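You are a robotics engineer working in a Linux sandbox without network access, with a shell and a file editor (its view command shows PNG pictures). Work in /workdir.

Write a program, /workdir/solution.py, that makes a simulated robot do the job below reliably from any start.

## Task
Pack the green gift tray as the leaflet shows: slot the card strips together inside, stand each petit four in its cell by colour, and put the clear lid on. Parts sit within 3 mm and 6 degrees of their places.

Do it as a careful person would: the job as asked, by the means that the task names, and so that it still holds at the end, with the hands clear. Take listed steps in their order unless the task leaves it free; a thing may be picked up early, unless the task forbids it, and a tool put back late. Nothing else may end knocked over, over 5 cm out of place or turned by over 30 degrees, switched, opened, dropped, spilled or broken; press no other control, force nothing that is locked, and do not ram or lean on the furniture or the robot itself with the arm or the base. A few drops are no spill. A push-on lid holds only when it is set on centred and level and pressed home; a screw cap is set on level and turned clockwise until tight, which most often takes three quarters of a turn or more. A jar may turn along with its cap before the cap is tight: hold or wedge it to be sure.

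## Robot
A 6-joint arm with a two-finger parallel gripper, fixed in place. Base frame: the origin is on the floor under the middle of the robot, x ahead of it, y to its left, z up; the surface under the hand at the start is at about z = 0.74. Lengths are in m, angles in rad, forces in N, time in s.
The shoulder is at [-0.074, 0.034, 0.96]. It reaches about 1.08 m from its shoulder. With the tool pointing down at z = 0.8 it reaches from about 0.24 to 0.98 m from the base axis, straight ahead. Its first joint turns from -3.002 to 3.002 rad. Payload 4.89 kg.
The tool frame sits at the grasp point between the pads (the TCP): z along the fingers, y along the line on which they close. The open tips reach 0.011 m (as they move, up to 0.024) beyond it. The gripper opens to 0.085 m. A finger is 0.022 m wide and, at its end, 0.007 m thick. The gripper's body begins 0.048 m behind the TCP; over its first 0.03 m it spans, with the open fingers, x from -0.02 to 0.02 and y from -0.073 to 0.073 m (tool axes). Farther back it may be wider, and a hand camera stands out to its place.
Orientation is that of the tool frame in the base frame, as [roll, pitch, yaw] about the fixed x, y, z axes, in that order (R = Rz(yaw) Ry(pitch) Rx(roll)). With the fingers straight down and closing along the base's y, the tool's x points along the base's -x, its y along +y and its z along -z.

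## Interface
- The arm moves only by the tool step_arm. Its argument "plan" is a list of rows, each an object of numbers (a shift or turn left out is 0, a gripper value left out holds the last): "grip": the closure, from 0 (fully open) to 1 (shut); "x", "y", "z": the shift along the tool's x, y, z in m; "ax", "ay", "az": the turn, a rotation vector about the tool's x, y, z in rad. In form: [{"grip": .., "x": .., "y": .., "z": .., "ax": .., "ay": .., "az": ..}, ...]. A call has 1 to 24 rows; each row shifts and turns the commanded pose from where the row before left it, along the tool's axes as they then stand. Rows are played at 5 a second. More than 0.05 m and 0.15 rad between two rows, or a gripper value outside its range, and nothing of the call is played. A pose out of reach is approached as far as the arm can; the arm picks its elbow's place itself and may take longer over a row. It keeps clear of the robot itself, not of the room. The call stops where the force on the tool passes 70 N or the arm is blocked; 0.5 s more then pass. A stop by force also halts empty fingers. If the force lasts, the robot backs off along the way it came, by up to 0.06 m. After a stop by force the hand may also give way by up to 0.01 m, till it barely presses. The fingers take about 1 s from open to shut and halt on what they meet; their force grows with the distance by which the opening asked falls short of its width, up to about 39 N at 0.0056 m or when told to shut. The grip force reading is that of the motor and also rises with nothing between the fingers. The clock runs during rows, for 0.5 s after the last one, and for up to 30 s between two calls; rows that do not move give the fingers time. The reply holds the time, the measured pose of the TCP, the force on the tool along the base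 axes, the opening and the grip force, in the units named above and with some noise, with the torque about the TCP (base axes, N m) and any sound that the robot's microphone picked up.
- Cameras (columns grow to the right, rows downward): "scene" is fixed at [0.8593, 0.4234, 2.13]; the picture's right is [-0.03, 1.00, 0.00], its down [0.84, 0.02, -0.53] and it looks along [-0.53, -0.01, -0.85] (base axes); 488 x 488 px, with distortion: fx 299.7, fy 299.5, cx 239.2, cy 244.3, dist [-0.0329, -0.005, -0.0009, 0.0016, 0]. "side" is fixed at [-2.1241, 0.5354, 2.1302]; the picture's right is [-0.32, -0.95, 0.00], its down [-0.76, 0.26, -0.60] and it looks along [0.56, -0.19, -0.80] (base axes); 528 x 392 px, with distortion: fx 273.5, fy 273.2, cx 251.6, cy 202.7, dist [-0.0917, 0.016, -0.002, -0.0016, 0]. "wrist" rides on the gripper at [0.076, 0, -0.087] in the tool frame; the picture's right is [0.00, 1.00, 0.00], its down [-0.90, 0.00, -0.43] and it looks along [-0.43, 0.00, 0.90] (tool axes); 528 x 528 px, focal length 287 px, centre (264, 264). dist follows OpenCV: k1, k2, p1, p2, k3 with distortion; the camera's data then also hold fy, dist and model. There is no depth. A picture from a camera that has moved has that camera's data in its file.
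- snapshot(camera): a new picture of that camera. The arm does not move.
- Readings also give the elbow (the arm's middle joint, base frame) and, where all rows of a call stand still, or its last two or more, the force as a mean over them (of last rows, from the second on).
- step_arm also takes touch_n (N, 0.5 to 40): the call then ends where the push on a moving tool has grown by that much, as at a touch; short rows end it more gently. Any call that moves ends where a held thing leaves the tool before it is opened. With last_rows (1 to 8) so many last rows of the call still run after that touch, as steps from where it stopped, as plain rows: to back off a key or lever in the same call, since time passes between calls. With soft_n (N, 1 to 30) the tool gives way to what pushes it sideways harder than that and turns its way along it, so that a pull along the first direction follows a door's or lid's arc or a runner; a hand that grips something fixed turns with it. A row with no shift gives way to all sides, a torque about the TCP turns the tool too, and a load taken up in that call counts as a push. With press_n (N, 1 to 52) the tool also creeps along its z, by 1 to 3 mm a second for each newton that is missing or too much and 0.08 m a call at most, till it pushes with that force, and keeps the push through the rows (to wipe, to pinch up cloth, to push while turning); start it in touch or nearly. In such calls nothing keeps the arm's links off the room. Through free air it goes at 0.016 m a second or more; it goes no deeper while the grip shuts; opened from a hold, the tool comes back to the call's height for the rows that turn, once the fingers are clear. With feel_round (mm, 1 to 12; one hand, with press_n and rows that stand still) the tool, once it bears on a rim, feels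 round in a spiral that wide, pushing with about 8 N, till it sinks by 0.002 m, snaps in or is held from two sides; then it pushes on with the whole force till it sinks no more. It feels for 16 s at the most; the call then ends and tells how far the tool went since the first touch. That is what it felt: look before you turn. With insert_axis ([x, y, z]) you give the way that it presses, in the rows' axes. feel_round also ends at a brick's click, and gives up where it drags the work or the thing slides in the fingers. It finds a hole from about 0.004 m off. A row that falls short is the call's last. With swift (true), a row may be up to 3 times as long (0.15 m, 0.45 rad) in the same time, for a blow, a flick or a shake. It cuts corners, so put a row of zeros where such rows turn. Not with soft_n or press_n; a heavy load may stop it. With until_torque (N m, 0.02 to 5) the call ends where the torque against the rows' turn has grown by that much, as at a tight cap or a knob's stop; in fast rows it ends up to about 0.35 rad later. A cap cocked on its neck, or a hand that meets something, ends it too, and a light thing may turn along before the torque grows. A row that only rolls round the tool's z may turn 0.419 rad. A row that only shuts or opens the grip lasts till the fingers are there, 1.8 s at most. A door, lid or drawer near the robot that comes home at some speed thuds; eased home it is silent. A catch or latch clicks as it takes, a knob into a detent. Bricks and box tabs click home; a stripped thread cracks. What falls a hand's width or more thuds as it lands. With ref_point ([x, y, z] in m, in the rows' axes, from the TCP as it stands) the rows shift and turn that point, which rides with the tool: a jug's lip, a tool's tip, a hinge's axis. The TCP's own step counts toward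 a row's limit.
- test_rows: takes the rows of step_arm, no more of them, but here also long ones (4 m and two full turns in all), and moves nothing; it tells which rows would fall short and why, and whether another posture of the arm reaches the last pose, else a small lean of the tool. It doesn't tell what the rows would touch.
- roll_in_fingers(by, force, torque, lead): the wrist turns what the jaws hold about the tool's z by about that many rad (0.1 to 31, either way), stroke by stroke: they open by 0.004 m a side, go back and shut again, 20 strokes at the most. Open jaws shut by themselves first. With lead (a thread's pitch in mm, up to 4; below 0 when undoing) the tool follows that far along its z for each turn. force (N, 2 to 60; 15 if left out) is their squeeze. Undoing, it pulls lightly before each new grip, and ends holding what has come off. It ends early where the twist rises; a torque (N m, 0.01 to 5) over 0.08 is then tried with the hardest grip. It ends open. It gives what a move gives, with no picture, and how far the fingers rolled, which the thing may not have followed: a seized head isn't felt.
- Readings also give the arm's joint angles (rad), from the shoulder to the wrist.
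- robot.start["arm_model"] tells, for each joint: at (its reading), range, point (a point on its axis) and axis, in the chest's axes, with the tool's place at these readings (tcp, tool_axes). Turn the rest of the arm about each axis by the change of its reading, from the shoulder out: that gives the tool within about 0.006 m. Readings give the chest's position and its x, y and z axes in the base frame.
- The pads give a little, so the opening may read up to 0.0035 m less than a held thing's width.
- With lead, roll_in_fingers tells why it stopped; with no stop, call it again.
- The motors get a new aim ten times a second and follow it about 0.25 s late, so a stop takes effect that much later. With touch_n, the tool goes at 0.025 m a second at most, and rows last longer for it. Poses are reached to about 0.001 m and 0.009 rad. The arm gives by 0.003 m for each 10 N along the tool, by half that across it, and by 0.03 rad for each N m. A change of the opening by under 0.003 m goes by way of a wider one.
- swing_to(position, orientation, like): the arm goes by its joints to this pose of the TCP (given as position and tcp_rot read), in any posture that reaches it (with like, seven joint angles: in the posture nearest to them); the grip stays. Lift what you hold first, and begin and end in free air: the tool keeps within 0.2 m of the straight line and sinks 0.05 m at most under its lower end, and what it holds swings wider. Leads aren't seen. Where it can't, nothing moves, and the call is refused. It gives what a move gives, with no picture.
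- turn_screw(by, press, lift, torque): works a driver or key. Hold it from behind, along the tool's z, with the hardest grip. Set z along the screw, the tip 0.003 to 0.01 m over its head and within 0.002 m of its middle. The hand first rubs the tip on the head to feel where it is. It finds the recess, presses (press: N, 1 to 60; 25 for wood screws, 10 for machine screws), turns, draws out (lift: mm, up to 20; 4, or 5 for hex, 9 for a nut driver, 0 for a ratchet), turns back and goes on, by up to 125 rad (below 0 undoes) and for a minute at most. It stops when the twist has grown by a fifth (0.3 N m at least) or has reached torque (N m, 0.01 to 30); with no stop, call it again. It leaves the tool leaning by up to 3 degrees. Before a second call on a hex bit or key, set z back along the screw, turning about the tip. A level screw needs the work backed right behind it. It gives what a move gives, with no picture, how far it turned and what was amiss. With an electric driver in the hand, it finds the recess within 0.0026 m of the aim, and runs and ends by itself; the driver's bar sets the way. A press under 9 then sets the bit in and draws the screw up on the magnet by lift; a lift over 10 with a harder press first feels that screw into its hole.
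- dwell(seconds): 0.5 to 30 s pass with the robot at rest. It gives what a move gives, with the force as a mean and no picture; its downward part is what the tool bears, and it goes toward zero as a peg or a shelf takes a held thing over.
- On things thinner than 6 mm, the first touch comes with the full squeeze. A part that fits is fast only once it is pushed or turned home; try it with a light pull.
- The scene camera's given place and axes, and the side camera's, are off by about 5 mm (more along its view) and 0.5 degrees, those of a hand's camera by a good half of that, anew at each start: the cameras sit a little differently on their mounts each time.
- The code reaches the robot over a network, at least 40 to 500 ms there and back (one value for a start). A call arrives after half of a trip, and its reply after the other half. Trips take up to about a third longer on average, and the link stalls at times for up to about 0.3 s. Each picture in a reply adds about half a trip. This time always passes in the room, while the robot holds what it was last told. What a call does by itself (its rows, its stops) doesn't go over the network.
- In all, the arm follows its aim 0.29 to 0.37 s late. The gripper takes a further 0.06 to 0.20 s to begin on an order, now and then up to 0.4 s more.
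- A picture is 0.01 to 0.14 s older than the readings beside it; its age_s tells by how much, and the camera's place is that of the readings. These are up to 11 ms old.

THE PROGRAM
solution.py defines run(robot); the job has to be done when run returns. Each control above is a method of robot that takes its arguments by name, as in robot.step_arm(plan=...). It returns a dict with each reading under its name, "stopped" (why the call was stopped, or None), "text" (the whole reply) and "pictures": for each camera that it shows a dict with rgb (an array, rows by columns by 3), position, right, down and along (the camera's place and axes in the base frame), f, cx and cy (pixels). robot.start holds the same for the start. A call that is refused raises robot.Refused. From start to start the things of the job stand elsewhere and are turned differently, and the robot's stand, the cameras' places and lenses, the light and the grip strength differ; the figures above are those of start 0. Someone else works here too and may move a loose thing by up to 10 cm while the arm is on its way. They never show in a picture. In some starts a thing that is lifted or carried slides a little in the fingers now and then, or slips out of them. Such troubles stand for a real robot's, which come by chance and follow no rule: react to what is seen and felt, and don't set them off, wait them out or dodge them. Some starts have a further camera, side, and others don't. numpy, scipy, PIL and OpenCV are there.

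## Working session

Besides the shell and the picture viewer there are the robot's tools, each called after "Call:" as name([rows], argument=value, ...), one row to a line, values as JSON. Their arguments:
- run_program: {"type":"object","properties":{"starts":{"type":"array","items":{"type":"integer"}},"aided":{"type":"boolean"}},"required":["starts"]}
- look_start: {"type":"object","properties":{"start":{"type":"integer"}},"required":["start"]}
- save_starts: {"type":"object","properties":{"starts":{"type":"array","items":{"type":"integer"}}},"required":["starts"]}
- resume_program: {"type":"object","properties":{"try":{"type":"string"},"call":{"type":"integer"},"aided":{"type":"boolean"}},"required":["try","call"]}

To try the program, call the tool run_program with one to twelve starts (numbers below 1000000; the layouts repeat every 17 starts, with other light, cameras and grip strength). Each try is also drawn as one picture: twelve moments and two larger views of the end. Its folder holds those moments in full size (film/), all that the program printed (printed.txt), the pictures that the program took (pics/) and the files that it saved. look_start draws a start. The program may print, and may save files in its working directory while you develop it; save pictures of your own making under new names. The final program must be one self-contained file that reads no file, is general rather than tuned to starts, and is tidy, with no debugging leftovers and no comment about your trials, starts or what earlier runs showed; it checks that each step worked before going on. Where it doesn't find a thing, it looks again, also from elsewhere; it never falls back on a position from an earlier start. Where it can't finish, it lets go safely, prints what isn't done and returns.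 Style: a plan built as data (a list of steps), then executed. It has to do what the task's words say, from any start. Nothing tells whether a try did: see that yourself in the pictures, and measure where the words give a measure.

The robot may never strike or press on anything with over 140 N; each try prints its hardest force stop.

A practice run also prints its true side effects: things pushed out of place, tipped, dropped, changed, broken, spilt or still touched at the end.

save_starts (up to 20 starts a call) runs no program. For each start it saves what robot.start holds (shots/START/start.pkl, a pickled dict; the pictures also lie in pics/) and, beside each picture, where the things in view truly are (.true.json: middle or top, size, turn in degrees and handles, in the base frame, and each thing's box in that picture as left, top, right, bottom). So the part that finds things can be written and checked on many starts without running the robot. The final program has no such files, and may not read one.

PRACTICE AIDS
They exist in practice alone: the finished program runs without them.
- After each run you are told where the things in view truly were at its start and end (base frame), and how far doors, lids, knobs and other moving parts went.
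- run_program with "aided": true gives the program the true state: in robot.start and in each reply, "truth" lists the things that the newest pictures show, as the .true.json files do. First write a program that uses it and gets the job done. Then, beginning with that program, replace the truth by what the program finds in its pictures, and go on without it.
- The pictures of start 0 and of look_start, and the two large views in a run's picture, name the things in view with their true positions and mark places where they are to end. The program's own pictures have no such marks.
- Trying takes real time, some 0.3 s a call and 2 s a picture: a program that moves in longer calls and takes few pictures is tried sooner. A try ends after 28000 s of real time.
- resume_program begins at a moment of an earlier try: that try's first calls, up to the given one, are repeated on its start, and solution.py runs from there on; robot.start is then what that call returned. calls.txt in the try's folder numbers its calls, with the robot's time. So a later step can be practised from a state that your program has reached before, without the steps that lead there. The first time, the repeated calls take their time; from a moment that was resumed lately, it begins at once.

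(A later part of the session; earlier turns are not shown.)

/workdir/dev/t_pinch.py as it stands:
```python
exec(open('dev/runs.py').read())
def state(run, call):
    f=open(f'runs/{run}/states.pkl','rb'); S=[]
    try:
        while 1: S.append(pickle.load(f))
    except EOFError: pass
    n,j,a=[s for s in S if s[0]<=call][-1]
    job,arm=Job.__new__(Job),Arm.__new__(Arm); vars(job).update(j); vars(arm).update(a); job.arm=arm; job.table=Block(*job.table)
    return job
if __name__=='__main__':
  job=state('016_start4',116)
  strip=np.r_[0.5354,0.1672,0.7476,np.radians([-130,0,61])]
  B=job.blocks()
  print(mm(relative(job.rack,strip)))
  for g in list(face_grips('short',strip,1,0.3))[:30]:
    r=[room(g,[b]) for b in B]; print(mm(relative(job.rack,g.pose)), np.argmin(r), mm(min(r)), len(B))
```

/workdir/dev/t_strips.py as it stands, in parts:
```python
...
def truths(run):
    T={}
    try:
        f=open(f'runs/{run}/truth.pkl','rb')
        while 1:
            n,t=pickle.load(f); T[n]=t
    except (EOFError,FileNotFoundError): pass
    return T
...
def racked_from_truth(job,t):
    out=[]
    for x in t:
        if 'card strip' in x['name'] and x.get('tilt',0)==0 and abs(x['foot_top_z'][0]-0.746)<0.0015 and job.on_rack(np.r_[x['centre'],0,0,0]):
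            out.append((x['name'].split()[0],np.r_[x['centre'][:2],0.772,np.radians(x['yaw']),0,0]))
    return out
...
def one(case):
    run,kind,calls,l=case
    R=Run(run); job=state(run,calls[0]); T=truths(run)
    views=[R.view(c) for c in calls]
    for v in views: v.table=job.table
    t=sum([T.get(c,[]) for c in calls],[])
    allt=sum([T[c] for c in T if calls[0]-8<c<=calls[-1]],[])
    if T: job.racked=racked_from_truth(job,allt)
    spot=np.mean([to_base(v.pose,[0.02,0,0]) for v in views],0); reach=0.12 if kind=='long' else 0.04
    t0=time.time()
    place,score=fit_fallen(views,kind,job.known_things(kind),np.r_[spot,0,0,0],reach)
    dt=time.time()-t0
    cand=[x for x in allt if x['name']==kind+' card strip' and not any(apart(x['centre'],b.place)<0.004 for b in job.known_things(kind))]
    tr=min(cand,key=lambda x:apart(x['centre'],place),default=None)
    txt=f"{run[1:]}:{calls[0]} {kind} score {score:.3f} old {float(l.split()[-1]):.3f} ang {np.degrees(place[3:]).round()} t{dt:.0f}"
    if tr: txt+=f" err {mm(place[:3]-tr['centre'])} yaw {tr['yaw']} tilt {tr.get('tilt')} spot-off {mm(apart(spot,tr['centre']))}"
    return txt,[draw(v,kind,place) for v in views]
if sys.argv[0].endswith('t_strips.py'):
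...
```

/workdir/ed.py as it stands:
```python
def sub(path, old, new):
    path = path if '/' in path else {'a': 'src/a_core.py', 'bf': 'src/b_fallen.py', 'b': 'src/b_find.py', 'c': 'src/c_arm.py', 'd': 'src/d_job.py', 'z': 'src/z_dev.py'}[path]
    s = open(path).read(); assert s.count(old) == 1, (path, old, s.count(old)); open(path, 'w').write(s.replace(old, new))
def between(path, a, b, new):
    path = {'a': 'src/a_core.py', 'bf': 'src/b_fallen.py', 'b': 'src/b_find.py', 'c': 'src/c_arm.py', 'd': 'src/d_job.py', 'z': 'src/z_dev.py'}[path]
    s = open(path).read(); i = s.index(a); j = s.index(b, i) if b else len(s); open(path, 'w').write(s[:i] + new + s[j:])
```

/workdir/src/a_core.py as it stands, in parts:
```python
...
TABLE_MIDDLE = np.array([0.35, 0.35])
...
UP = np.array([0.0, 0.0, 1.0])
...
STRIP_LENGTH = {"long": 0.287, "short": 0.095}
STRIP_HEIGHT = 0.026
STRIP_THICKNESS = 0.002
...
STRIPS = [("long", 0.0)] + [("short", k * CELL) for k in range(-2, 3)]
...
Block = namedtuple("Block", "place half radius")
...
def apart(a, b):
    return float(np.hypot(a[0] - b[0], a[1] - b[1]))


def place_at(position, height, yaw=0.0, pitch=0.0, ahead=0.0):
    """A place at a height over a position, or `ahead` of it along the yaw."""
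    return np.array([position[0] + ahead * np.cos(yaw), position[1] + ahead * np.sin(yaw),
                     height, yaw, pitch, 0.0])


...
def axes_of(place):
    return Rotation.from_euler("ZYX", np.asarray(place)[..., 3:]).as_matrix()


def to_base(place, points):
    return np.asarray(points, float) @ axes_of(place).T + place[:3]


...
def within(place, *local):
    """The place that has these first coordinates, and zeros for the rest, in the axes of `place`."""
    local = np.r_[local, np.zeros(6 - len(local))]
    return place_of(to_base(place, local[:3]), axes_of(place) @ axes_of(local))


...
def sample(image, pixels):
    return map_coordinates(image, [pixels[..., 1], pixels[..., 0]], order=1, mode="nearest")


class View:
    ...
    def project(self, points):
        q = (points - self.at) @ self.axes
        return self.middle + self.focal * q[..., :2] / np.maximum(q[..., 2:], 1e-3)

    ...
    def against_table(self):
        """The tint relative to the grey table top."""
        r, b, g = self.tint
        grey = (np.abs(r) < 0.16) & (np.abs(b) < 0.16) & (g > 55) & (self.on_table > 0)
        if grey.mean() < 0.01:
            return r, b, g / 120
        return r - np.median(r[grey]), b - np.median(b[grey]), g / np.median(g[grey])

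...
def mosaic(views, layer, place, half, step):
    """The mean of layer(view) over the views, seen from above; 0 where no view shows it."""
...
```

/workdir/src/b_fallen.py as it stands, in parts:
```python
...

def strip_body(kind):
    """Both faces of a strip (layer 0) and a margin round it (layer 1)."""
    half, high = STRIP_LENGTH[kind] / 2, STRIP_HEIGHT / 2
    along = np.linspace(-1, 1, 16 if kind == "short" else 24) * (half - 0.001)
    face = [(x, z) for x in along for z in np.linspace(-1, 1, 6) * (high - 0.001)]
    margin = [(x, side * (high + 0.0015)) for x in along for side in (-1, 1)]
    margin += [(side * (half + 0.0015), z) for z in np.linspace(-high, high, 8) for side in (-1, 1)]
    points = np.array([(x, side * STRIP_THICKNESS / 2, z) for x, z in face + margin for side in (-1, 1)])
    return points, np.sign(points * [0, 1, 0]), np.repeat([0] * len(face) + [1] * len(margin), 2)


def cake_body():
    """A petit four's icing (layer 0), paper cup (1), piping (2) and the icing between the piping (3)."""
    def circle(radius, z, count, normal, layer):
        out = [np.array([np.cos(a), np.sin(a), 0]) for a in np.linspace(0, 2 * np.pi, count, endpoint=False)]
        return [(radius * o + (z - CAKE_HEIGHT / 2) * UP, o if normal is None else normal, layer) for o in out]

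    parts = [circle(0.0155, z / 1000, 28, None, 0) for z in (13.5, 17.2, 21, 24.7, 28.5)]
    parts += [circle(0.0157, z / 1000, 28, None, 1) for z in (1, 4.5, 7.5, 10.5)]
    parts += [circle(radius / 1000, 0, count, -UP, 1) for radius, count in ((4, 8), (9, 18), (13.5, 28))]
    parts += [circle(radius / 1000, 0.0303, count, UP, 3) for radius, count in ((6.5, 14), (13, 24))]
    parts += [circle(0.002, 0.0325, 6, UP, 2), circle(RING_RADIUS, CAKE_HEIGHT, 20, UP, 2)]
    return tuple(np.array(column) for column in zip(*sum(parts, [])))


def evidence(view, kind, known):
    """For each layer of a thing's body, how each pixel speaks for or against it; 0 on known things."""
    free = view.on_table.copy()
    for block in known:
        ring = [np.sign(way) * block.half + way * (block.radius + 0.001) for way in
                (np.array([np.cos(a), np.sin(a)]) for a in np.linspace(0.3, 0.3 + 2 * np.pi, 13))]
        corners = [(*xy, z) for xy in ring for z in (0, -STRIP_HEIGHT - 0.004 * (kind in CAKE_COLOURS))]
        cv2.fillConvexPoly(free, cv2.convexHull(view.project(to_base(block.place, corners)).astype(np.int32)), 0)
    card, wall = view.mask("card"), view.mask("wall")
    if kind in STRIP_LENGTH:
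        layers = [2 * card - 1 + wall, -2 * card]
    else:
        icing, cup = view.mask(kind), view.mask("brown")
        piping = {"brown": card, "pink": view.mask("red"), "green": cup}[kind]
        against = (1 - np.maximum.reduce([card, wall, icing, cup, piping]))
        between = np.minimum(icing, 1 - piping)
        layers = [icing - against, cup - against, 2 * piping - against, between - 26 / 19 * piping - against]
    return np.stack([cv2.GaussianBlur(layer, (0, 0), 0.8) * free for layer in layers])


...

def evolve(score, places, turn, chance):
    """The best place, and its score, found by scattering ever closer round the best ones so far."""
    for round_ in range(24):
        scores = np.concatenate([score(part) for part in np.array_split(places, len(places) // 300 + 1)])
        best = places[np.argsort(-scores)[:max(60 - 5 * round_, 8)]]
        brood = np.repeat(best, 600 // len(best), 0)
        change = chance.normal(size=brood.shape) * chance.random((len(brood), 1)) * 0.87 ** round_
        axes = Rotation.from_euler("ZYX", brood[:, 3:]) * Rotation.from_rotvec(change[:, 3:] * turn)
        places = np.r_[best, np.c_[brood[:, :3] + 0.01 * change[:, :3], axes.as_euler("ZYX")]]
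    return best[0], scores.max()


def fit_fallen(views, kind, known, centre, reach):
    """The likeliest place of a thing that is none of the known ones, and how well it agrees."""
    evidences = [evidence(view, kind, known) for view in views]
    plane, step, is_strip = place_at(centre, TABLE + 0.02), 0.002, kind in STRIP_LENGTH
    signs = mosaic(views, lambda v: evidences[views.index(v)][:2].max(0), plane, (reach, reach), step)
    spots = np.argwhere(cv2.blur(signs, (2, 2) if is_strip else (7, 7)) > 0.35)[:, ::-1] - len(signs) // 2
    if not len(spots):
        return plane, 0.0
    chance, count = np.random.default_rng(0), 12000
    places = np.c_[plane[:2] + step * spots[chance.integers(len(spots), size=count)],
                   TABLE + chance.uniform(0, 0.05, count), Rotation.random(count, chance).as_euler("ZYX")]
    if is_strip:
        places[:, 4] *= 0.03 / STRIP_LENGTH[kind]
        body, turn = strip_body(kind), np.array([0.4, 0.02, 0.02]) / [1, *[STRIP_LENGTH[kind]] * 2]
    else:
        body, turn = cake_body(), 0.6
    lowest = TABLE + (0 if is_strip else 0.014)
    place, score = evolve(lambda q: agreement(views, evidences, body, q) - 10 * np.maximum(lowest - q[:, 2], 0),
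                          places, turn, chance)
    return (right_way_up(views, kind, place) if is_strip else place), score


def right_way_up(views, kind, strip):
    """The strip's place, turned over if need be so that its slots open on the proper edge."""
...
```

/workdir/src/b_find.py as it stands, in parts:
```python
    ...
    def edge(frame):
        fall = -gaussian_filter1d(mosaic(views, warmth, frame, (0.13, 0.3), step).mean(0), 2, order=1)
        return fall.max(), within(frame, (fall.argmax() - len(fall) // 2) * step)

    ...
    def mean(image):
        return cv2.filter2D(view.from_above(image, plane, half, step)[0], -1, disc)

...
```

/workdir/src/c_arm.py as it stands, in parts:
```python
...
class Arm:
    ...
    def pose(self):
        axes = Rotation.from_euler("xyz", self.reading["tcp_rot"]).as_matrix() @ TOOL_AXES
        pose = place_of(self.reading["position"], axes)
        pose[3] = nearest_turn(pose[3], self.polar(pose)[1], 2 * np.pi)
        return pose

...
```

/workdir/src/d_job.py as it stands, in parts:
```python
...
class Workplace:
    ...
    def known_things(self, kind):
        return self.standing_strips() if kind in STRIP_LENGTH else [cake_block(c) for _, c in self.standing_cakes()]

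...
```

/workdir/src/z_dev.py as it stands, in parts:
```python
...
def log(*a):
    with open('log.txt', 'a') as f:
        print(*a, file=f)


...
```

View /workdir/v/a.png

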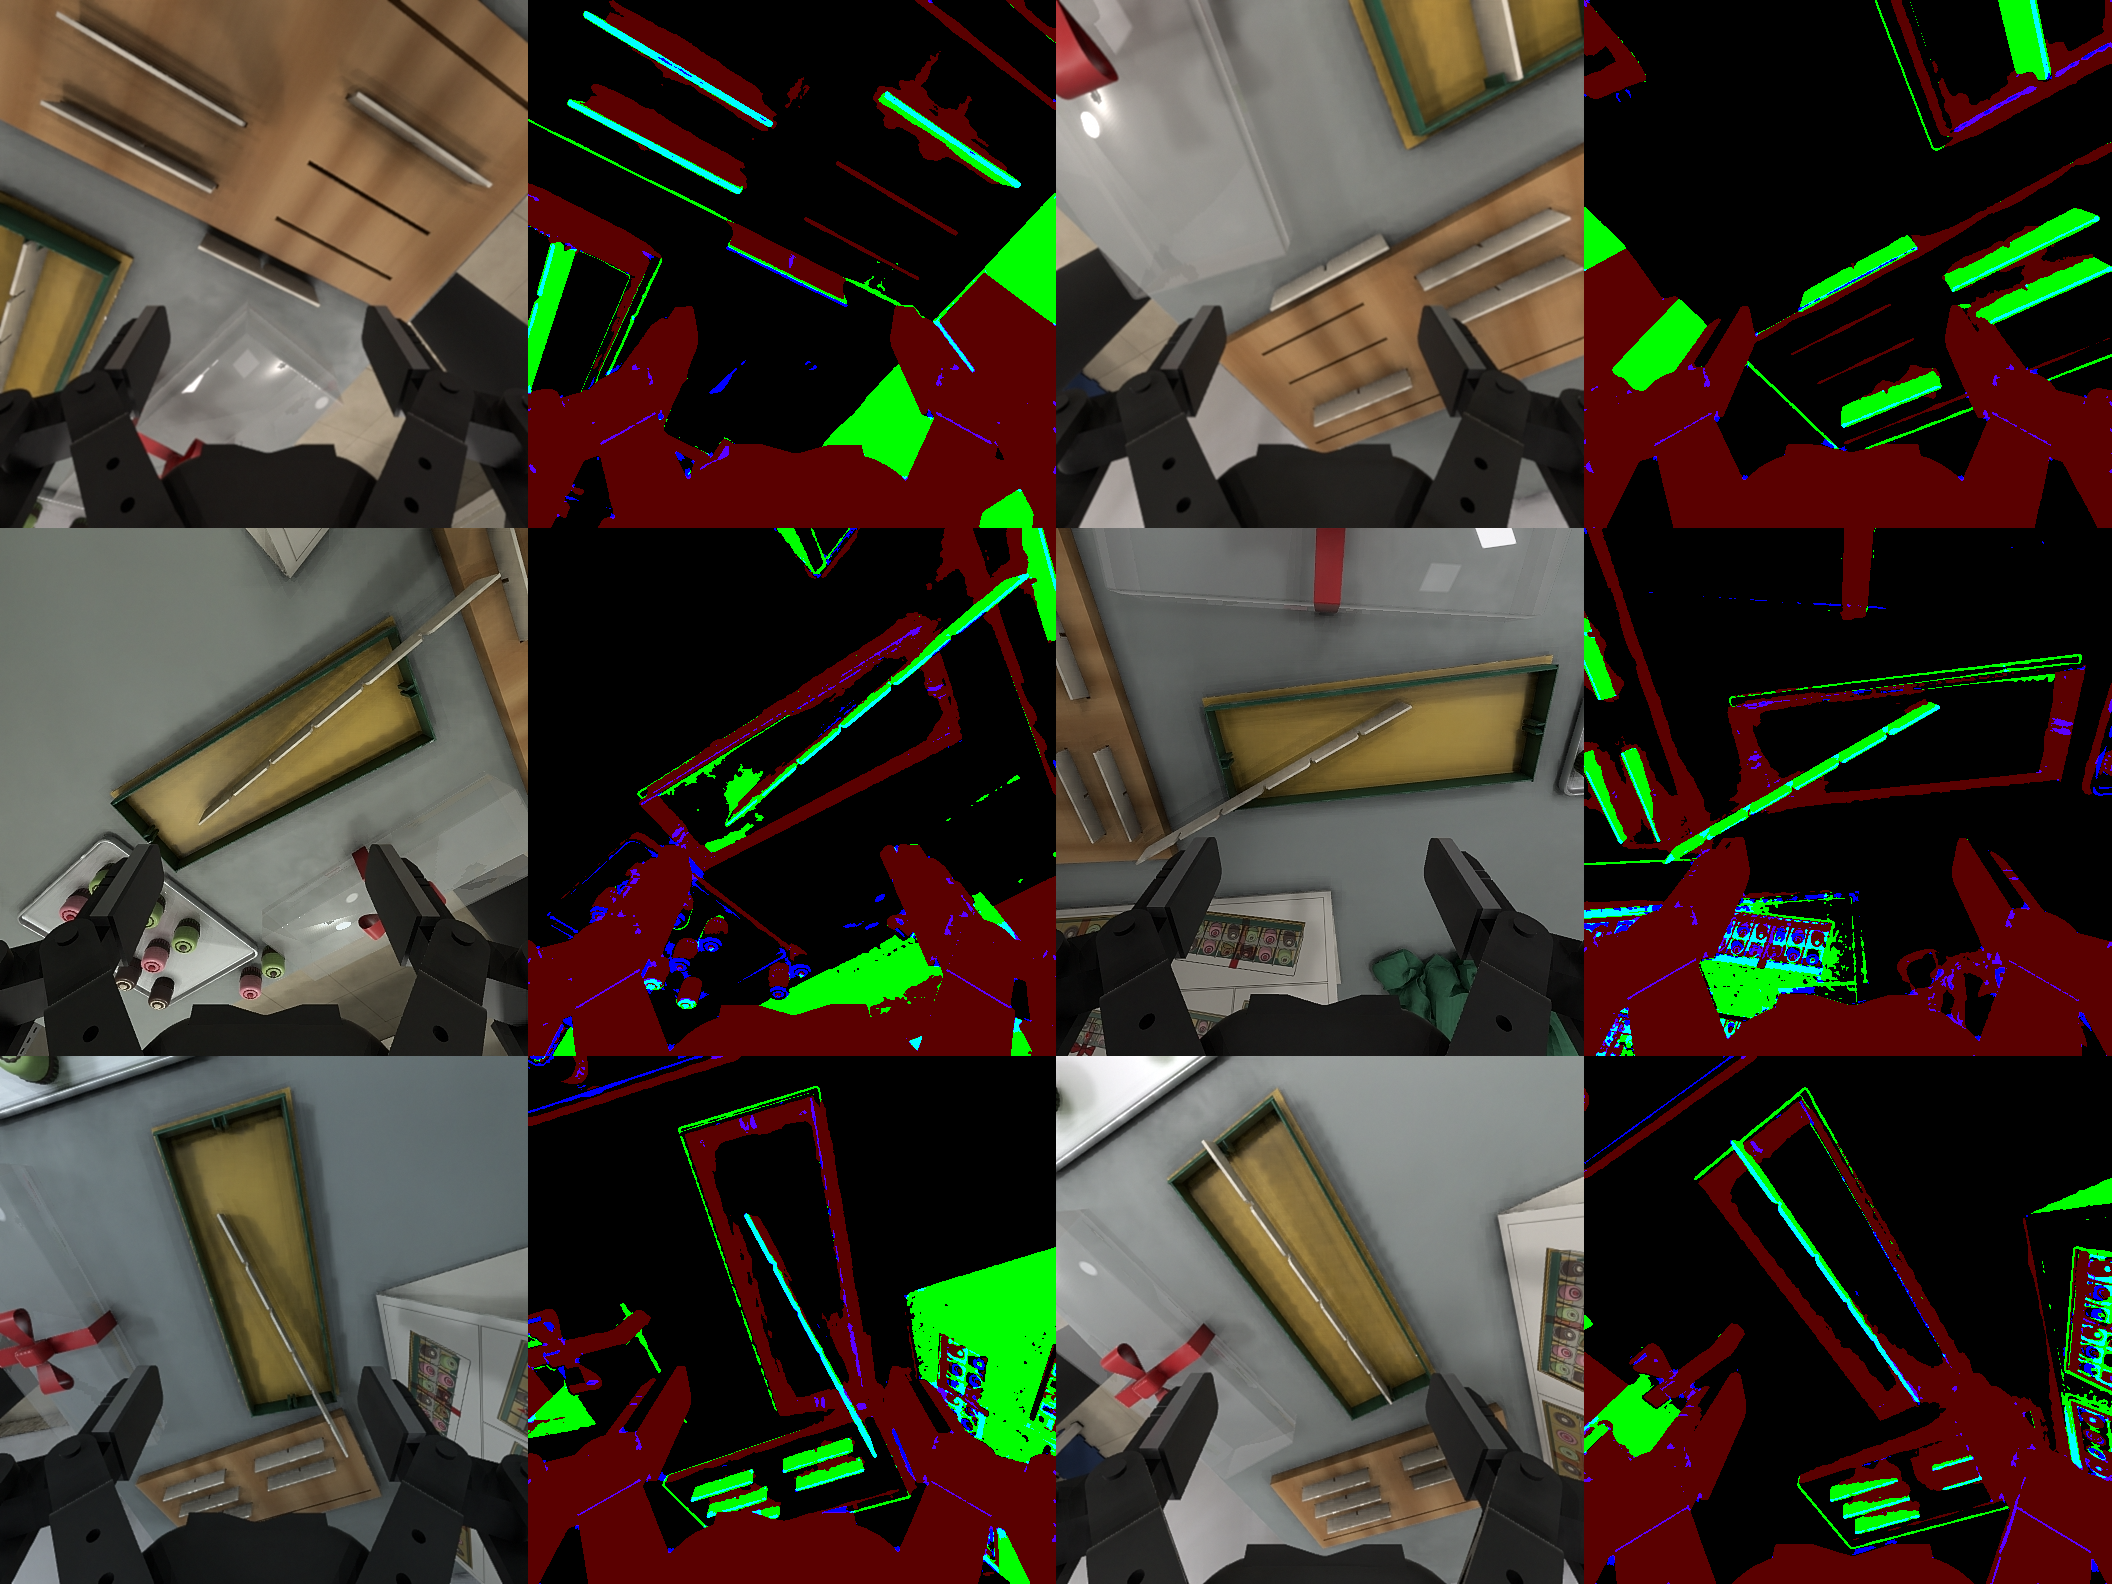

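```bash
cd /workdir && cp -r src dev/src_v3 && cat ed.py && python3 - <<'E'
from ed import *
between('bf','def strip_body(kind):','def cake_body():','''def strip_body(kind):
    """Both faces of a strip (layer 0), its upper and lower edge (1), and a margin round the faces (2)."""
    half, high = STRIP_LENGTH[kind] / 2, STRIP_HEIGHT / 2
    along = np.linspace(-1, 1, 16 if kind == "short" else 24) * (half - 0.001)
    face = [(x, z, 0) for x in along for z in np.linspace(-1, 1, 6) * (high - 0.001)]
    face += [(x, side * (high + 0.0015), 2) for x in along for side in (-1, 1)]
    face += [(side * (half + 0.0015), z, 2) for z in np.linspace(-high, high, 8) for side in (-1, 1)]
    parts = [((x, side * STRIP_THICKNESS / 2, z), (0, side, 0), layer) for x, z, layer in face for side in (-1, 1)]
    parts += [((x, 0, side * high), side * UP, 1) for x in np.linspace(-half, half, 2 * len(along)) for side in (-1, 1)]
    return tuple(np.array(column) for column in zip(*parts))


''')
sub('bf','''        layers = [2 * card - 1 + wall, -2 * card]
''','''        level = cv2.GaussianBlur(np.log(view.rgb + 10), (0, 0), 0.7)
        ridge = cv2.morphologyEx(level, cv2.MORPH_TOPHAT, cv2.getStructuringElement(cv2.MORPH_ELLIPSE, (9, 9)))
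        shaded = np.maximum(wall, view.against_table[2] < 0.6)
        layers = [2 * card - 1 + shaded, card * (0.7 + np.tanh(ridge.max(2) / 0.3)) - 0.5, -2 * card]
''')
between('bf','    signs = mosaic(views','    if not len(spots):','''    signs = np.max([mosaic([view], lambda _: layers[:2].max(0), plane, (reach, reach), step)
                    for view, layers in zip(views, evidences)], 0)
    spots = np.argwhere(cv2.blur(signs, (1, 1) if is_strip else (7, 7)) > 0.35)[:, ::-1] - len(signs) // 2
''')
E
sed -n '/def fit_fallen/,/def right_way/p' src/b_fallen.py;  time OMP_NUM_THREADS=1 python3 dev/t_strips.py
```

```text
def sub(path, old, new):
    path = path if '/' in path else {'a': 'src/a_core.py', 'bf': 'src/b_fallen.py', 'b': 'src/b_find.py', 'c': 'src/c_arm.py', 'd': 'src/d_job.py', 'z': 'src/z_dev.py'}[path]
    s = open(path).read(); assert s.count(old) == 1, (path, old, s.count(old)); open(path, 'w').write(s.replace(old, new))
def between(path, a, b, new):
    path = {'a': 'src/a_core.py', 'bf': 'src/b_fallen.py', 'b': 'src/b_find.py', 'c': 'src/c_arm.py', 'd': 'src/d_job.py', 'z': 'src/z_dev.py'}[path]
    s = open(path).read(); i = s.index(a); j = s.index(b, i) if b else len(s); open(path, 'w').write(s[:i] + new + s[j:])
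def fit_fallen(views, kind, known, centre, reach):
    """The likeliest place of a thing that is none of the known ones, and how well it agrees."""
    evidences = [evidence(view, kind, known) for view in views]
    plane, step, is_strip = place_at(centre, TABLE + 0.02), 0.002, kind in STRIP_LENGTH
    signs = np.max([mosaic([view], lambda _: layers[:2].max(0), plane, (reach, reach), step)
                    for view, layers in zip(views, evidences)], 0)
    spots = np.argwhere(cv2.blur(signs, (1, 1) if is_strip else (7, 7)) > 0.35)[:, ::-1] - len(signs) // 2
    if not len(spots):
        return plane, 0.0
    chance, count = np.random.default_rng(0), 12000
    places = np.c_[plane[:2] + step * spots[chance.integers(len(spots), size=count)],
                   TABLE + chance.uniform(0, 0.05, count), Rotation.random(count, chance).as_euler("ZYX")]
    if is_strip:
        places[:, 4] *= 0.03 / STRIP_LENGTH[kind]
        body, turn = strip_body(kind), np.array([0.4, 0.02, 0.02]) / [1, *[STRIP_LENGTH[kind]] * 2]
    else:
        body, turn = cake_body(), 0.6
    lowest = TABLE + (0 if is_strip else 0.014)
    place, score = evolve(lambda q: agreement(views, evidences, body, q) - 10 * np.maximum(lowest - q[:, 2], 0),
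                          places, turn, chance)
    return (right_way_up(views, kind, place) if is_strip else place), score


def right_way_up(views, kind, strip):
0 16_start4:78 short score 0.015 old 0.000 ang [103. -67. 138.] t4 err [-16.2, 111.0, 19.8] yaw 49.0 tilt 90 spot-off 92.4
1 16_start4:86 short score 0.194 old 0.239 ang [-130.   -0.   92.] t4 err [0.5, 0.3, -1.1] yaw 49.0 tilt 90 spot-off 1.8
2 16_start4:102 short score 0.161 old 0.212 ang [ 50.  -1. -59.] t5 err [-0.5, 0.8, -0.3] yaw 50.0 tilt 56 spot-off 3.4
3 17_start4:112 short score 0.162 old 0.214 ang [ 50.  -1. -59.] t4 err [-0.4, 1.2, -0.2] yaw 50.0 tilt 56 spot-off 3.5
4 17_start4:128 short score 0.160 old 0.210 ang [ 50.  -1. -60.] t3 err [-0.6, 1.1, -0.3] yaw 50.0 tilt 56 spot-off 4.2
5 17_start4:144 short score 0.160 old 0.211 ang [ 50.  -1. -60.] t4 err [-0.5, 0.9, -0.5] yaw 50.0 tilt 57 spot-off 3.9
6 23_start4:112 short score 0.158 old 0.208 ang [-130.    1.   59.] t4
7 24_start10:40 long score 0.070 old 0.035 ang [ 137.    5. -177.] t5 err [31.3, -30.1, 4.0] yaw -43.0 tilt 5 spot-off 60.6
8 24_start10:48 long score 0.084 old 0.037 ang [ 137.    4. -178.] t5 err [7.3, -7.5, 0.3] yaw -43.0 tilt 5 spot-off 41.8
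9 24_start10:63 long score 0.092 old 0.037 ang [-43.  -4. 178.] t5 err [0.3, -0.9, -0.2] yaw -43.0 tilt 5 spot-off 3.0
10 24_start10:72 long score 0.081 old 0.038 ang [-43.  -5. 177.] t6 err [11.7, -11.7, 1.8] yaw -43.0 tilt 5 spot-off 61.2
11 24_start11:39 long score 0.098 old 0.037 ang [ 149.    5. -177.] t5 err [0.7, -1.7, -0.7] yaw -31.0 tilt 5 spot-off 61.4
12 24_start11:47 long score 0.062 old 0.028 ang [149.   5. 180.] t6 err [42.1, -26.0, 3.9] yaw -31.0 tilt 5 spot-off 160.4
13 24_start11:54 long score 0.094 old 0.038 ang [ 149.    4. -177.] t6 err [8.7, -6.5, 0.1] yaw -31.0 tilt 5 spot-off 9.2
14 24_start11:61 long score 0.062 old 0.026 ang [-31.  -4.  -4.] t7 err [41.4, -26.2, 4.2] yaw -31.0 tilt 5 spot-off 171.6
15 24_start5:39 long score 0.172 old 0.212 ang [180.  -4.  96.] t6 err [1.3, 0.2, -0.6] yaw 0.0 tilt 86 spot-off 61.4
16 24_start5:56 long score 0.130 old 0.174 ang [-136.   -0.   54.] t7 err [0.4, 1.9, -1.1] yaw 45.0 tilt 47 spot-off 2.3
17 24_start5:141 short score 0.007 old 0.000 ang [-136.   -3.    2.] t5 err [59.0, -112.6, 4.7] yaw 44.0 tilt 0 spot-off 124.9
18 24_start5:156 short score 0.035 old 0.002 ang [ 45.   0. 179.] t4 err [0.9, -1.5, -0.6] yaw 44.0 tilt 0 spot-off 3.6
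19 24_start5:163 short score 0.009 old 0.003 ang [-36.   2.  -4.] t5 err [367.1, 152.0, 37.1] yaw 44.0 tilt 0 spot-off 347.7
20 24_start6:42 long score 0.097 old 0.037 ang [-39.   4. 179.] t7 err [-0.1, -0.8, -0.5] yaw -39.0 tilt 4 spot-off 1.9
21 24_start6:50 long score 0.097 old 0.039 ang [-39.   4. 179.] t7 err [-0.4, -0.5, -0.1] yaw -39.0 tilt 4 spot-off 11.2
22 24_start6:64 long score 0.095 old 0.037 ang [-39.   4. 178.] t7 err [-2.5, 1.0, 0.0] yaw -39.0 tilt 4 spot-off 16.5
23 24_start6:73 long score 0.078 old 0.036 ang [-39.   4. 178.] t7 err [-21.4, 16.6, 1.6] yaw -39.0 tilt 4 spot-off 2.2
24 24_start7:39 long score 0.083 old 0.029 ang [159.   5.   4.] t7 err [-0.6, -0.8, -1.1] yaw -21.0 tilt 7 spot-off 54.5
25 24_start7:47 long score 0.082 old 0.038 ang [-21.  -6. 177.] t7 err [19.5, -8.1, 1.4] yaw -21.0 tilt 7 spot-off 27.6
26 24_start7:62 long score 0.084 old 0.035 ang [-21.  -6.  -3.] t6 err [-2.6, 0.2, -0.4] yaw -21.0 tilt 7 spot-off 15.6
27 24_start7:69 long score 0.091 old 0.038 ang [-21.  -6.  -3.] t8 err [-1.6, -0.2, -0.2] yaw -21.0 tilt 7 spot-off 7.8
28 24_start8:39 long score 0.176 old 0.245 ang [-169.    0.   97.] t6 err [-0.0, -0.3, 0.5] yaw 11.0 tilt 90 spot-off 53.5
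29 24_start8:56 long score 0.136 old 0.180 ang [ 34.   0. -51.] t9 err [-0.7, 1.0, 0.5] yaw 34.0 tilt 48 spot-off 1.9
30 24_start8:98 short score 0.142 old 0.043 ang [ 49. -29. -94.] t4 err [0.5, 0.6, 0.5] yaw 48.0 tilt 90 spot-off 66.9
31 24_start8:106 short score 0.134 old 0.155 ang [-132.   29.   92.] t4 err [0.3, 0.4, 0.1] yaw 48.0 tilt 90 spot-off 3.1
32 24_start8:124 short score 0.159 old 0.207 ang [-146.    1.   60.] t4 err [-0.4, 1.0, -1.1] yaw 34.0 tilt 56 spot-off 5.7
33 24_start8:170 short score 0.080 old 0.036 ang [-133.    0.    1.] t5 err [-0.6, 0.7, 0.5] yaw 47.0 tilt 5 spot-off 1.6
real	1m37.628s
user	2m42.073s
sys	0m2.101s
```

```bash
cd /workdir && python3 - <<'E'
from ed import *
between('bf','def evolve(','def fit_fallen(','''def evolve(score, places, spread, chance):
    """The best place, and its score, found by scattering ever closer round the best ones so far."""
    for round_ in range(24):
        scores = np.concatenate([score(part) for part in np.array_split(places, len(places) // 300 + 1)])
        best = places[np.argsort(-scores)[:max(60 - 5 * round_, 8)]]
        brood = np.repeat(best, 600 // len(best), 0)
        change = chance.normal(0, spread, brood.shape) * (chance.random(brood.shape) < 0.4)
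        change *= chance.random((len(brood), 1)) * 0.88 ** round_
        axes = Rotation.from_euler("ZYX", brood[:, 3:])
        turned = axes * Rotation.from_rotvec(change[:, 3:])
        places = np.r_[best, np.c_[brood[:, :3] + axes.apply(change[:, :3]), turned.as_euler("ZYX")]]
    return best[0], scores.max()


''')
between('bf','    if is_strip:\n        places[:, 4]','    lowest = ','''    if is_strip:
        length = STRIP_LENGTH[kind]
        places[:, 4] *= 0.03 / length
        body, spread = strip_body(kind), [0.3 * length, 0.01, 0.01, 0.4, 0.02 / length, 0.02 / length]
    else:
        body, spread = cake_body(), np.repeat((0.01, 0.7), 3)
''')
sub('bf','places, turn, chance)\n    return (right','places, spread, chance)\n    return (right')
between('bf','def right_way_up(',None,'''def right_way_up(views, kind, strip):
    """The strip's place, turned over if need be so that its slots open on the proper edge."""
    slots = [0.0] if kind == "short" else [x for other, x in STRIPS if other == "short"]
    points = np.array([[(x + shift, 0, z if kind == "long" else -z) for x in slots for z in np.linspace(0.004, 0.012, 5)]
                       for shift in np.linspace(-0.009, 0.009, 19)])

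    def contrast(way):
        """How much the slots stand out from the card beside them; a strip seldom lands standing on its head."""
        levels = [sample(np.log(view.rgb[..., 2] + 10), view.project(to_base(way, points))).mean(1) for view in views]
        marks = np.mean([np.abs(level[4:-4] - (level[:-8] + level[8:]) / 2) for level in levels], 0)
        log('slots', round(marks.max(), 3), axes_of(way)[2, 2].round(2))  #DBG
        return marks.max() + 0.02 * axes_of(way)[2, 2]

    return max(strip, within(strip, 0, 0, 0, 0, 0, np.pi), key=contrast)
''')
s=open('dev/t_strips.py').read()
s=s.replace("    t0=time.time()\n","    t0=time.time(); LL=[]; globals()['log']=lambda *a: LL.append([float(x) for x in a[1:]])\n").replace("    return txt,[","    return txt+f' {LL}',[")
open('dev/t_strips.py','w').write(s)
E
time OMP_NUM_THREADS=1 python3 dev/t_strips.py
```

```text
0 16_start4:78 short score 0.021 old 0.000 ang [125. -74. -48.] t4 err [-23.4, 130.4, -1.5] yaw 49.0 tilt 90 spot-off 92.4 [[0.032999999821186066, 0.19], [0.009999999776482582, -0.19]]
1 16_start4:86 short score 0.195 old 0.239 ang [ 50.   0. -92.] t4 err [0.6, 0.3, -1.0] yaw 49.0 tilt 90 spot-off 1.8 [[0.003000000026077032, 0.03], [0.9240000247955322, -0.03]]
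2 16_start4:102 short score 0.161 old 0.212 ang [ 51.  -1. -59.] t4 err [-0.5, 1.0, -0.5] yaw 50.0 tilt 56 spot-off 3.4 [[1.0299999713897705, 0.51], [0.03700000047683716, -0.51]]
3 17_start4:112 short score 0.163 old 0.214 ang [ 50.  -0. -59.] t4 err [-0.4, 1.3, -0.4] yaw 50.0 tilt 56 spot-off 3.5 [[1.0789999961853027, 0.52], [0.02800000086426735, -0.52]]
4 17_start4:128 short score 0.161 old 0.210 ang [ 50.  -1. -60.] t4 err [-0.6, 1.3, -0.3] yaw 50.0 tilt 56 spot-off 4.2 [[1.0820000171661377, 0.5], [0.026000000536441803, -0.5]]
5 17_start4:144 short score 0.162 old 0.211 ang [-130.    0.   60.] t4 err [-0.2, 1.0, -0.8] yaw 50.0 tilt 57 spot-off 3.9 [[0.020999999716877937, -0.51], [0.9120000004768372, 0.51]]
6 23_start4:112 short score 0.159 old 0.208 ang [ 50.  -0. -59.] t4 [[1.0169999599456787, 0.51], [0.017999999225139618, -0.51]]
7 24_start10:40 long score 0.087 old 0.035 ang [-43.  -5.  -3.] t5 err [0.1, -1.1, 0.2] yaw -43.0 tilt 5 spot-off 60.6 [[0.03799999877810478, -1.0], [0.5440000295639038, 1.0]]
8 24_start10:48 long score 0.088 old 0.037 ang [-43.  -5.  -2.] t5 err [-0.1, -0.4, -0.9] yaw -43.0 tilt 5 spot-off 41.8 [[0.5059999823570251, 1.0], [0.039000000804662704, -1.0]]
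9 24_start10:63 long score 0.092 old 0.037 ang [-43.  -4.  -2.] t5 err [0.0, -0.9, 0.1] yaw -43.0 tilt 5 spot-off 3.0 [[0.5509999990463257, 1.0], [0.054999999701976776, -1.0]]
10 24_start10:72 long score 0.088 old 0.038 ang [137.   5.   2.] t5 err [0.1, -0.9, 0.4] yaw -43.0 tilt 5 spot-off 61.2 [[0.054999999701976776, -1.0], [0.5929999947547913, 1.0]]
11 24_start11:39 long score 0.098 old 0.037 ang [-31.  -5.  -2.] t6 err [0.2, -1.2, -0.2] yaw -31.0 tilt 5 spot-off 61.4 [[0.5529999732971191, 1.0], [0.04800000041723251, -1.0]]
12 24_start11:47 long score 0.084 old 0.028 ang [148.   4.   1.] t5 err [0.6, -0.9, -0.3] yaw -31.0 tilt 5 spot-off 160.4 [[0.20200000703334808, 1.0], [0.050999999046325684, -1.0]]
13 24_start11:54 long score 0.100 old 0.038 ang [-31.  -5.  -4.] t6 err [-0.1, -1.2, -0.9] yaw -31.0 tilt 5 spot-off 9.2 [[0.03400000184774399, -0.99], [0.5360000133514404, 0.99]]
14 24_start11:61 long score 0.081 old 0.026 ang [148.   4.   3.] t6 err [1.3, -1.2, 1.5] yaw -31.0 tilt 5 spot-off 171.6 [[0.0430000014603138, -1.0], [0.2619999945163727, 1.0]]
15 24_start5:39 long score 0.171 old 0.212 ang [179.  -4.  93.] t6 err [0.7, 0.3, -1.6] yaw 0.0 tilt 86 spot-off 61.4 [[0.5360000133514404, -0.06], [0.03400000184774399, 0.06]]
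16 24_start5:56 long score 0.128 old 0.174 ang [-135.   -1.   53.] t6 err [9.1, 10.3, -0.7] yaw 45.0 tilt 47 spot-off 2.3 [[0.004000000189989805, -0.6], [0.032999999821186066, 0.6]]
17 24_start5:141 short score 0.007 old 0.000 ang [44.  3.  4.] t4 err [57.3, -112.4, 5.3] yaw 44.0 tilt 0 spot-off 124.9 [[0.03500000014901161, -1.0], [0.17800000309944153, 1.0]]
18 24_start5:156 short score 0.036 old 0.002 ang [-135.   -0.    1.] t4 err [0.8, -1.4, -0.5] yaw 44.0 tilt 0 spot-off 3.6 [[0.02800000086426735, -1.0], [0.2750000059604645, 1.0]]
19 24_start5:163 short score 0.009 old 0.003 ang [141. -18.   8.] t6 err [353.5, 161.5, 39.3] yaw 44.0 tilt 0 spot-off 347.7 [[0.08699999749660492, 0.94], [0.07100000232458115, -0.94]]
20 24_start6:42 long score 0.097 old 0.037 ang [-39.   4.  -2.] t7 err [-0.3, -0.6, -1.0] yaw -39.0 tilt 4 spot-off 1.9 [[0.4099999964237213, 1.0], [0.03799999877810478, -1.0]]
21 24_start6:50 long score 0.098 old 0.039 ang [-39.   4.  -2.] t7 err [-0.1, -0.7, 0.1] yaw -39.0 tilt 4 spot-off 11.2 [[0.01600000075995922, -1.0], [0.49300000071525574, 1.0]]
22 24_start6:64 long score 0.095 old 0.037 ang [-39.   4.  -2.] t6 err [-1.1, -0.5, 0.1] yaw -39.0 tilt 4 spot-off 16.5 [[0.4740000069141388, 1.0], [0.032999999821186066, -1.0]]
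23 24_start6:73 long score 0.096 old 0.036 ang [-39.   4.  -1.] t7 err [-1.1, 0.2, -0.2] yaw -39.0 tilt 4 spot-off 2.2 [[0.026000000536441803, -1.0], [0.46799999475479126, 1.0]]
24 24_start7:39 long score 0.083 old 0.029 ang [159.   6.   3.] t8 err [-0.0, -0.6, -0.6] yaw -21.0 tilt 7 spot-off 54.5 [[0.4410000145435333, 0.99], [0.04100000113248825, -0.99]]
25 24_start7:47 long score 0.091 old 0.038 ang [-21.  -6.  -3.] t7 err [-1.3, -0.3, -1.2] yaw -21.0 tilt 7 spot-off 27.6 [[0.03500000014901161, -0.99], [0.382999986410141, 0.99]]
26 24_start7:62 long score 0.085 old 0.035 ang [-21.  -5.  -4.] t7 err [-1.7, -0.4, -0.1] yaw -21.0 tilt 7 spot-off 15.6 [[0.054999999701976776, -0.99], [0.4180000126361847, 0.99]]
27 24_start7:69 long score 0.090 old 0.038 ang [-21.  -6.  -3.] t7 err [-1.3, -0.3, -0.8] yaw -21.0 tilt 7 spot-off 7.8 [[0.43299999833106995, 0.99], [0.04800000041723251, -0.99]]
28 24_start8:39 long score 0.176 old 0.245 ang [ 11.  -0. -97.] t8 err [0.2, -0.4, -0.2] yaw 11.0 tilt 90 spot-off 53.5 [[1.1109999418258667, -0.11], [0.004999999888241291, 0.11]]
29 24_start8:56 long score 0.137 old 0.180 ang [-146.    0.   53.] t8 err [7.8, 6.8, -0.2] yaw 34.0 tilt 48 spot-off 1.9 [[0.004999999888241291, -0.61], [0.14499999582767487, 0.61]]
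30 24_start8:98 short score 0.142 old 0.043 ang [ 49. -29. -94.] t5 err [0.4, 0.6, 0.4] yaw 48.0 tilt 90 spot-off 66.9 [[0.012000000104308128, 0.06], [1.0169999599456787, -0.06]]
31 24_start8:106 short score 0.129 old 0.155 ang [ 48. -24. -90.] t5 err [2.5, 1.9, -1.7] yaw 48.0 tilt 90 spot-off 3.1 [[0.925000011920929, -0.0], [0.01600000075995922, 0.0]]
32 24_start8:124 short score 0.159 old 0.207 ang [-146.    2.   61.] t6 err [0.3, 1.4, -0.6] yaw 34.0 tilt 56 spot-off 5.7 [[0.026000000536441803, -0.49], [1.090000033378601, 0.49]]
33 24_start8:170 short score 0.080 old 0.036 ang [47. -0. -2.] t4 err [-0.6, 0.8, 0.6] yaw 47.0 tilt 5 spot-off 1.6 [[0.20100000500679016, -1.0], [0.4339999854564667, 1.0]]
real	1m37.184s
user	2m41.838s
sys	0m2.100s
```

```bash
cd /workdir && python3 - <<'E'
from ed import *
between('bf','    along = np.linspace(-1, 1, 16','    face += [(side * (half','''    along = np.linspace(-1, 1, 96 if kind == "short" else 144) * (half - 0.0005)
    face = [(x, (k % 6 / 2.5 - 1) * (high - 0.001), 0) for k, x in enumerate(along)]
    face += [(x, side * (high + 0.0015), 2) for x in along[3::6] for side in (-1, 1)]
''')
sub('bf','for x in np.linspace(-half, half, 2 * len(along)) for side','for x in along[1::3] for side')
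sub('bf','marks.max() + 0.02 * axes_of(way)[2, 2]','marks.max() + 0.03 * axes_of(way)[2, 2]')
s=open('dev/t_strips.py').read()
s=s.replace("LL.append([float(x) for x in a[1:]])","LL.append(round(float(a[1]),2))")
open('dev/t_strips.py','w').write(s)
E
cat > dev/t_sight.py <<'E'
import sys
sys.argv[0]='x'
exec(open('dev/t_strips.py').read())
def sight(case):
    run,kind,calls=case
    R=Run(run); job=state(run,calls[0]); T=truths(run)
    allt=sum([T[c] for c in T if calls[0]-14<c<=calls[-1]+14],[])
    job.racked=racked_from_truth(job,allt)
    cand=[x for x in allt if x['name']==kind+' card strip' and not any(apart(x['centre'],b.place)<0.004 for b in job.known_things(kind))]
    out=[]
    for c in calls:
        v=R.view(c); v.table=job.table; ruled=[]
        high=v.pose[2]>1.1
        for k in range(2):
            place,score=fit_fallen([v],kind,job.known_things(kind)+ruled,*((TABLE_MIDDLE,0.65) if high else (v.pose,0.25)))
            ruled.append(Block(place_at(place,place[2]+0.013),(0,0),0.03))
            out.append(f"{c}{'H' if high else ''}:{score:.3f}/{min(apart(x['centre'],place) for x in cand)*1000:.0f}")
    return run+' '+kind+' '+' '.join(out)
C=[]
for run,kind in (('016_start4','short'),('024_start5','short'),('024_start6','long'),('024_start7','long'),('024_start8','short'),('024_start10','long'),('024_start11','long')):
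    R=Run(run); ns=sorted({n for n,l in R.notes if l.startswith('fit 1')})
    calls=[]
    for n in ns[:2]:
        cs=[c for c in R.P if c<=n]
        calls+= cs[-3:] if R.view(cs[-1]).pose[2]>1.1 else cs[-1:]
    if calls: C.append((run,kind,calls))
import multiprocessing as mp
__name__='__main__'; sight.__module__='__main__'
with mp.get_context('fork').Pool(2) as p: print('\n'.join(p.map(sight,C,1)))
E
time OMP_NUM_THREADS=1 python3 dev/t_strips.py | cut -c1-130; time OMP_NUM_THREADS=1 python3 dev/t_sight.py
```

```text
0 16_start4:78 short score 0.011 old 0.000 ang [-113.  -38. -162.] t3 err [-14.5, 128.8, -8.0] yaw 49.0 tilt 90 spot-off 92.4 [0.0
1 16_start4:86 short score 0.196 old 0.239 ang [-130.   -0.   93.] t3 err [0.5, 0.1, -0.5] yaw 49.0 tilt 90 spot-off 1.8 [1.02, 0.
2 16_start4:102 short score 0.169 old 0.212 ang [ 50.  -1. -59.] t3 err [-0.3, 0.9, 0.3] yaw 50.0 tilt 56 spot-off 3.4 [1.33, 0.04
3 17_start4:112 short score 0.167 old 0.214 ang [ 50.  -1. -59.] t3 err [-0.4, 1.2, -0.1] yaw 50.0 tilt 56 spot-off 3.5 [1.16, 0.0
4 17_start4:128 short score 0.169 old 0.210 ang [ 50.  -1. -60.] t4 err [-0.4, 1.4, 0.1] yaw 50.0 tilt 56 spot-off 4.2 [1.23, 0.03
5 17_start4:144 short score 0.169 old 0.211 ang [-130.    1.   61.] t4 err [-0.1, 1.2, -0.8] yaw 50.0 tilt 57 spot-off 3.9 [0.02, 
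6 23_start4:112 short score 0.170 old 0.208 ang [ 50.  -0. -59.] t4 [1.0, 0.02]
7 24_start10:40 long score 0.089 old 0.035 ang [-43.  -5.  -2.] t5 err [-0.7, -0.1, -0.5] yaw -43.0 tilt 5 spot-off 60.6 [0.51, 0.
8 24_start10:48 long score 0.091 old 0.037 ang [-43.  -4.  -2.] t6 err [-0.3, -0.4, -0.8] yaw -43.0 tilt 5 spot-off 41.8 [0.54, 0.
9 24_start10:63 long score 0.095 old 0.037 ang [-43.  -4.  -2.] t5 err [-0.1, -0.6, -0.8] yaw -43.0 tilt 5 spot-off 3.0 [0.06, 0.5
10 24_start10:72 long score 0.090 old 0.038 ang [-43.  -5.  -2.] t5 err [-0.6, -0.2, 0.6] yaw -43.0 tilt 5 spot-off 61.2 [0.61, 0.
11 24_start11:39 long score 0.101 old 0.037 ang [-31.  -5.  -2.] t5 err [-0.6, -0.8, -0.8] yaw -31.0 tilt 5 spot-off 61.4 [0.05, 0
12 24_start11:47 long score 0.087 old 0.028 ang [149.   5.   1.] t6 err [5.9, -4.4, -0.0] yaw -31.0 tilt 5 spot-off 160.4 [0.05, 0
13 24_start11:54 long score 0.105 old 0.038 ang [-31.  -5.  -2.] t5 err [0.1, -0.9, -0.8] yaw -31.0 tilt 5 spot-off 9.2 [0.02, 0.5
14 24_start11:61 long score 0.087 old 0.026 ang [-31.  -4.  -4.] t5 err [5.4, -4.2, 1.5] yaw -31.0 tilt 5 spot-off 171.6 [0.05, 0.
15 24_start5:39 long score 0.178 old 0.212 ang [179.  -3.  93.] t5 err [-1.1, 0.4, -0.2] yaw 0.0 tilt 86 spot-off 61.4 [0.03, 0.7]
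16 24_start5:56 long score 0.138 old 0.174 ang [-135.    0.   53.] t5 err [3.0, 4.0, -0.7] yaw 45.0 tilt 47 spot-off 2.3 [0.44, 0.
17 24_start5:141 short score 0.006 old 0.000 ang [45. -0.  0.] t4 err [59.0, -112.0, 5.1] yaw 44.0 tilt 0 spot-off 124.9 [0.04, 0.
18 24_start5:156 short score 0.037 old 0.002 ang [44. -1. -0.] t4 err [0.9, -1.4, -0.9] yaw 44.0 tilt 0 spot-off 3.6 [0.03, 0.31]
19 24_start5:163 short score 0.008 old 0.003 ang [-42.  -6.   0.] t3 err [377.9, 136.2, 24.0] yaw 44.0 tilt 0 spot-off 347.7 [0.09
20 24_start6:42 long score 0.103 old 0.037 ang [-39.   4.  -1.] t4 err [-1.2, 0.1, -0.5] yaw -39.0 tilt 4 spot-off 1.9 [0.44, 0.04
21 24_start6:50 long score 0.103 old 0.039 ang [-39.   4.  -2.] t5 err [-0.7, -0.2, 0.2] yaw -39.0 tilt 4 spot-off 11.2 [0.51, 0.0
22 24_start6:64 long score 0.101 old 0.037 ang [-39.   4.  -2.] t4 err [-0.6, -0.7, -0.5] yaw -39.0 tilt 4 spot-off 16.5 [0.02, 0.
23 24_start6:73 long score 0.102 old 0.036 ang [141.  -4.   1.] t5 err [-1.0, 0.3, -0.6] yaw -39.0 tilt 4 spot-off 2.2 [0.02, 0.44
24 24_start7:39 long score 0.086 old 0.029 ang [-21.  -6.  -3.] t5 err [-1.2, -0.3, -0.5] yaw -21.0 tilt 7 spot-off 54.5 [0.45, 0.
25 24_start7:47 long score 0.094 old 0.038 ang [-21.  -6.  -3.] t5 err [4.7, -2.6, -0.5] yaw -21.0 tilt 7 spot-off 27.6 [0.02, 0.2
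26 24_start7:62 long score 0.088 old 0.035 ang [-21.  -6.  -3.] t6 err [-7.2, 1.9, -1.0] yaw -21.0 tilt 7 spot-off 15.6 [0.03, 0.2
27 24_start7:69 long score 0.094 old 0.038 ang [159.   6.   3.] t6 err [-6.3, 1.7, -1.4] yaw -21.0 tilt 7 spot-off 7.8 [0.35, 0.05
28 24_start8:39 long score 0.170 old 0.245 ang [ 11.  -2. -97.] t6 err [-1.8, -0.8, -0.1] yaw 11.0 tilt 90 spot-off 53.5 [1.08, 0.
29 24_start8:56 long score 0.146 old 0.180 ang [ 34.   0. -53.] t6 err [2.0, 2.9, -0.1] yaw 34.0 tilt 48 spot-off 1.9 [0.01, 0.63]
30 24_start8:98 short score 0.142 old 0.043 ang [-131.   29.   94.] t5 err [0.4, 0.6, 0.6] yaw 48.0 tilt 90 spot-off 66.9 [0.01, 1
31 24_start8:106 short score 0.115 old 0.155 ang [ 46. -16. -90.] t4 err [4.6, 2.1, -8.2] yaw 48.0 tilt 90 spot-off 3.1 [0.12, 0.5
32 24_start8:124 short score 0.166 old 0.207 ang [-146.    1.   59.] t4 err [-0.0, 1.2, -0.4] yaw 34.0 tilt 56 spot-off 5.7 [0.02,
33 24_start8:170 short score 0.083 old 0.036 ang [-133.    1.    1.] t4 err [-0.2, 1.2, 0.2] yaw 47.0 tilt 5 spot-off 1.6 [0.35, 0
016_start4 short 84:0.217/1 84:0.066/280
024_start5 short 147:0.086/385 147:0.045/352 150H:0.121/2 150H:0.037/370 152H:0.122/361 152H:0.071/329 154H:0.092/359 154H:0.066/354
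024_start6 long 48:0.114/6 48:0.090/2 54:0.110/13 54:0.084/16
024_start7 long 45:0.118/5 45:0.091/6 51:0.109/9 51:0.081/7
024_start8 short 104:0.190/3 104:0.037/237 176:0.102/8 176:0.097/3
024_start10 long 46:0.102/10 46:0.077/5 52:0.100/16 52:0.080/6
024_start11 long 45:0.112/3 45:0.118/153 51:0.112/24 51:0.087/26
real	1m21.539s
user	2m30.719s
sys	0m1.994s

real	0m30.705s
user	0m53.988s
sys	0m0.604s
```

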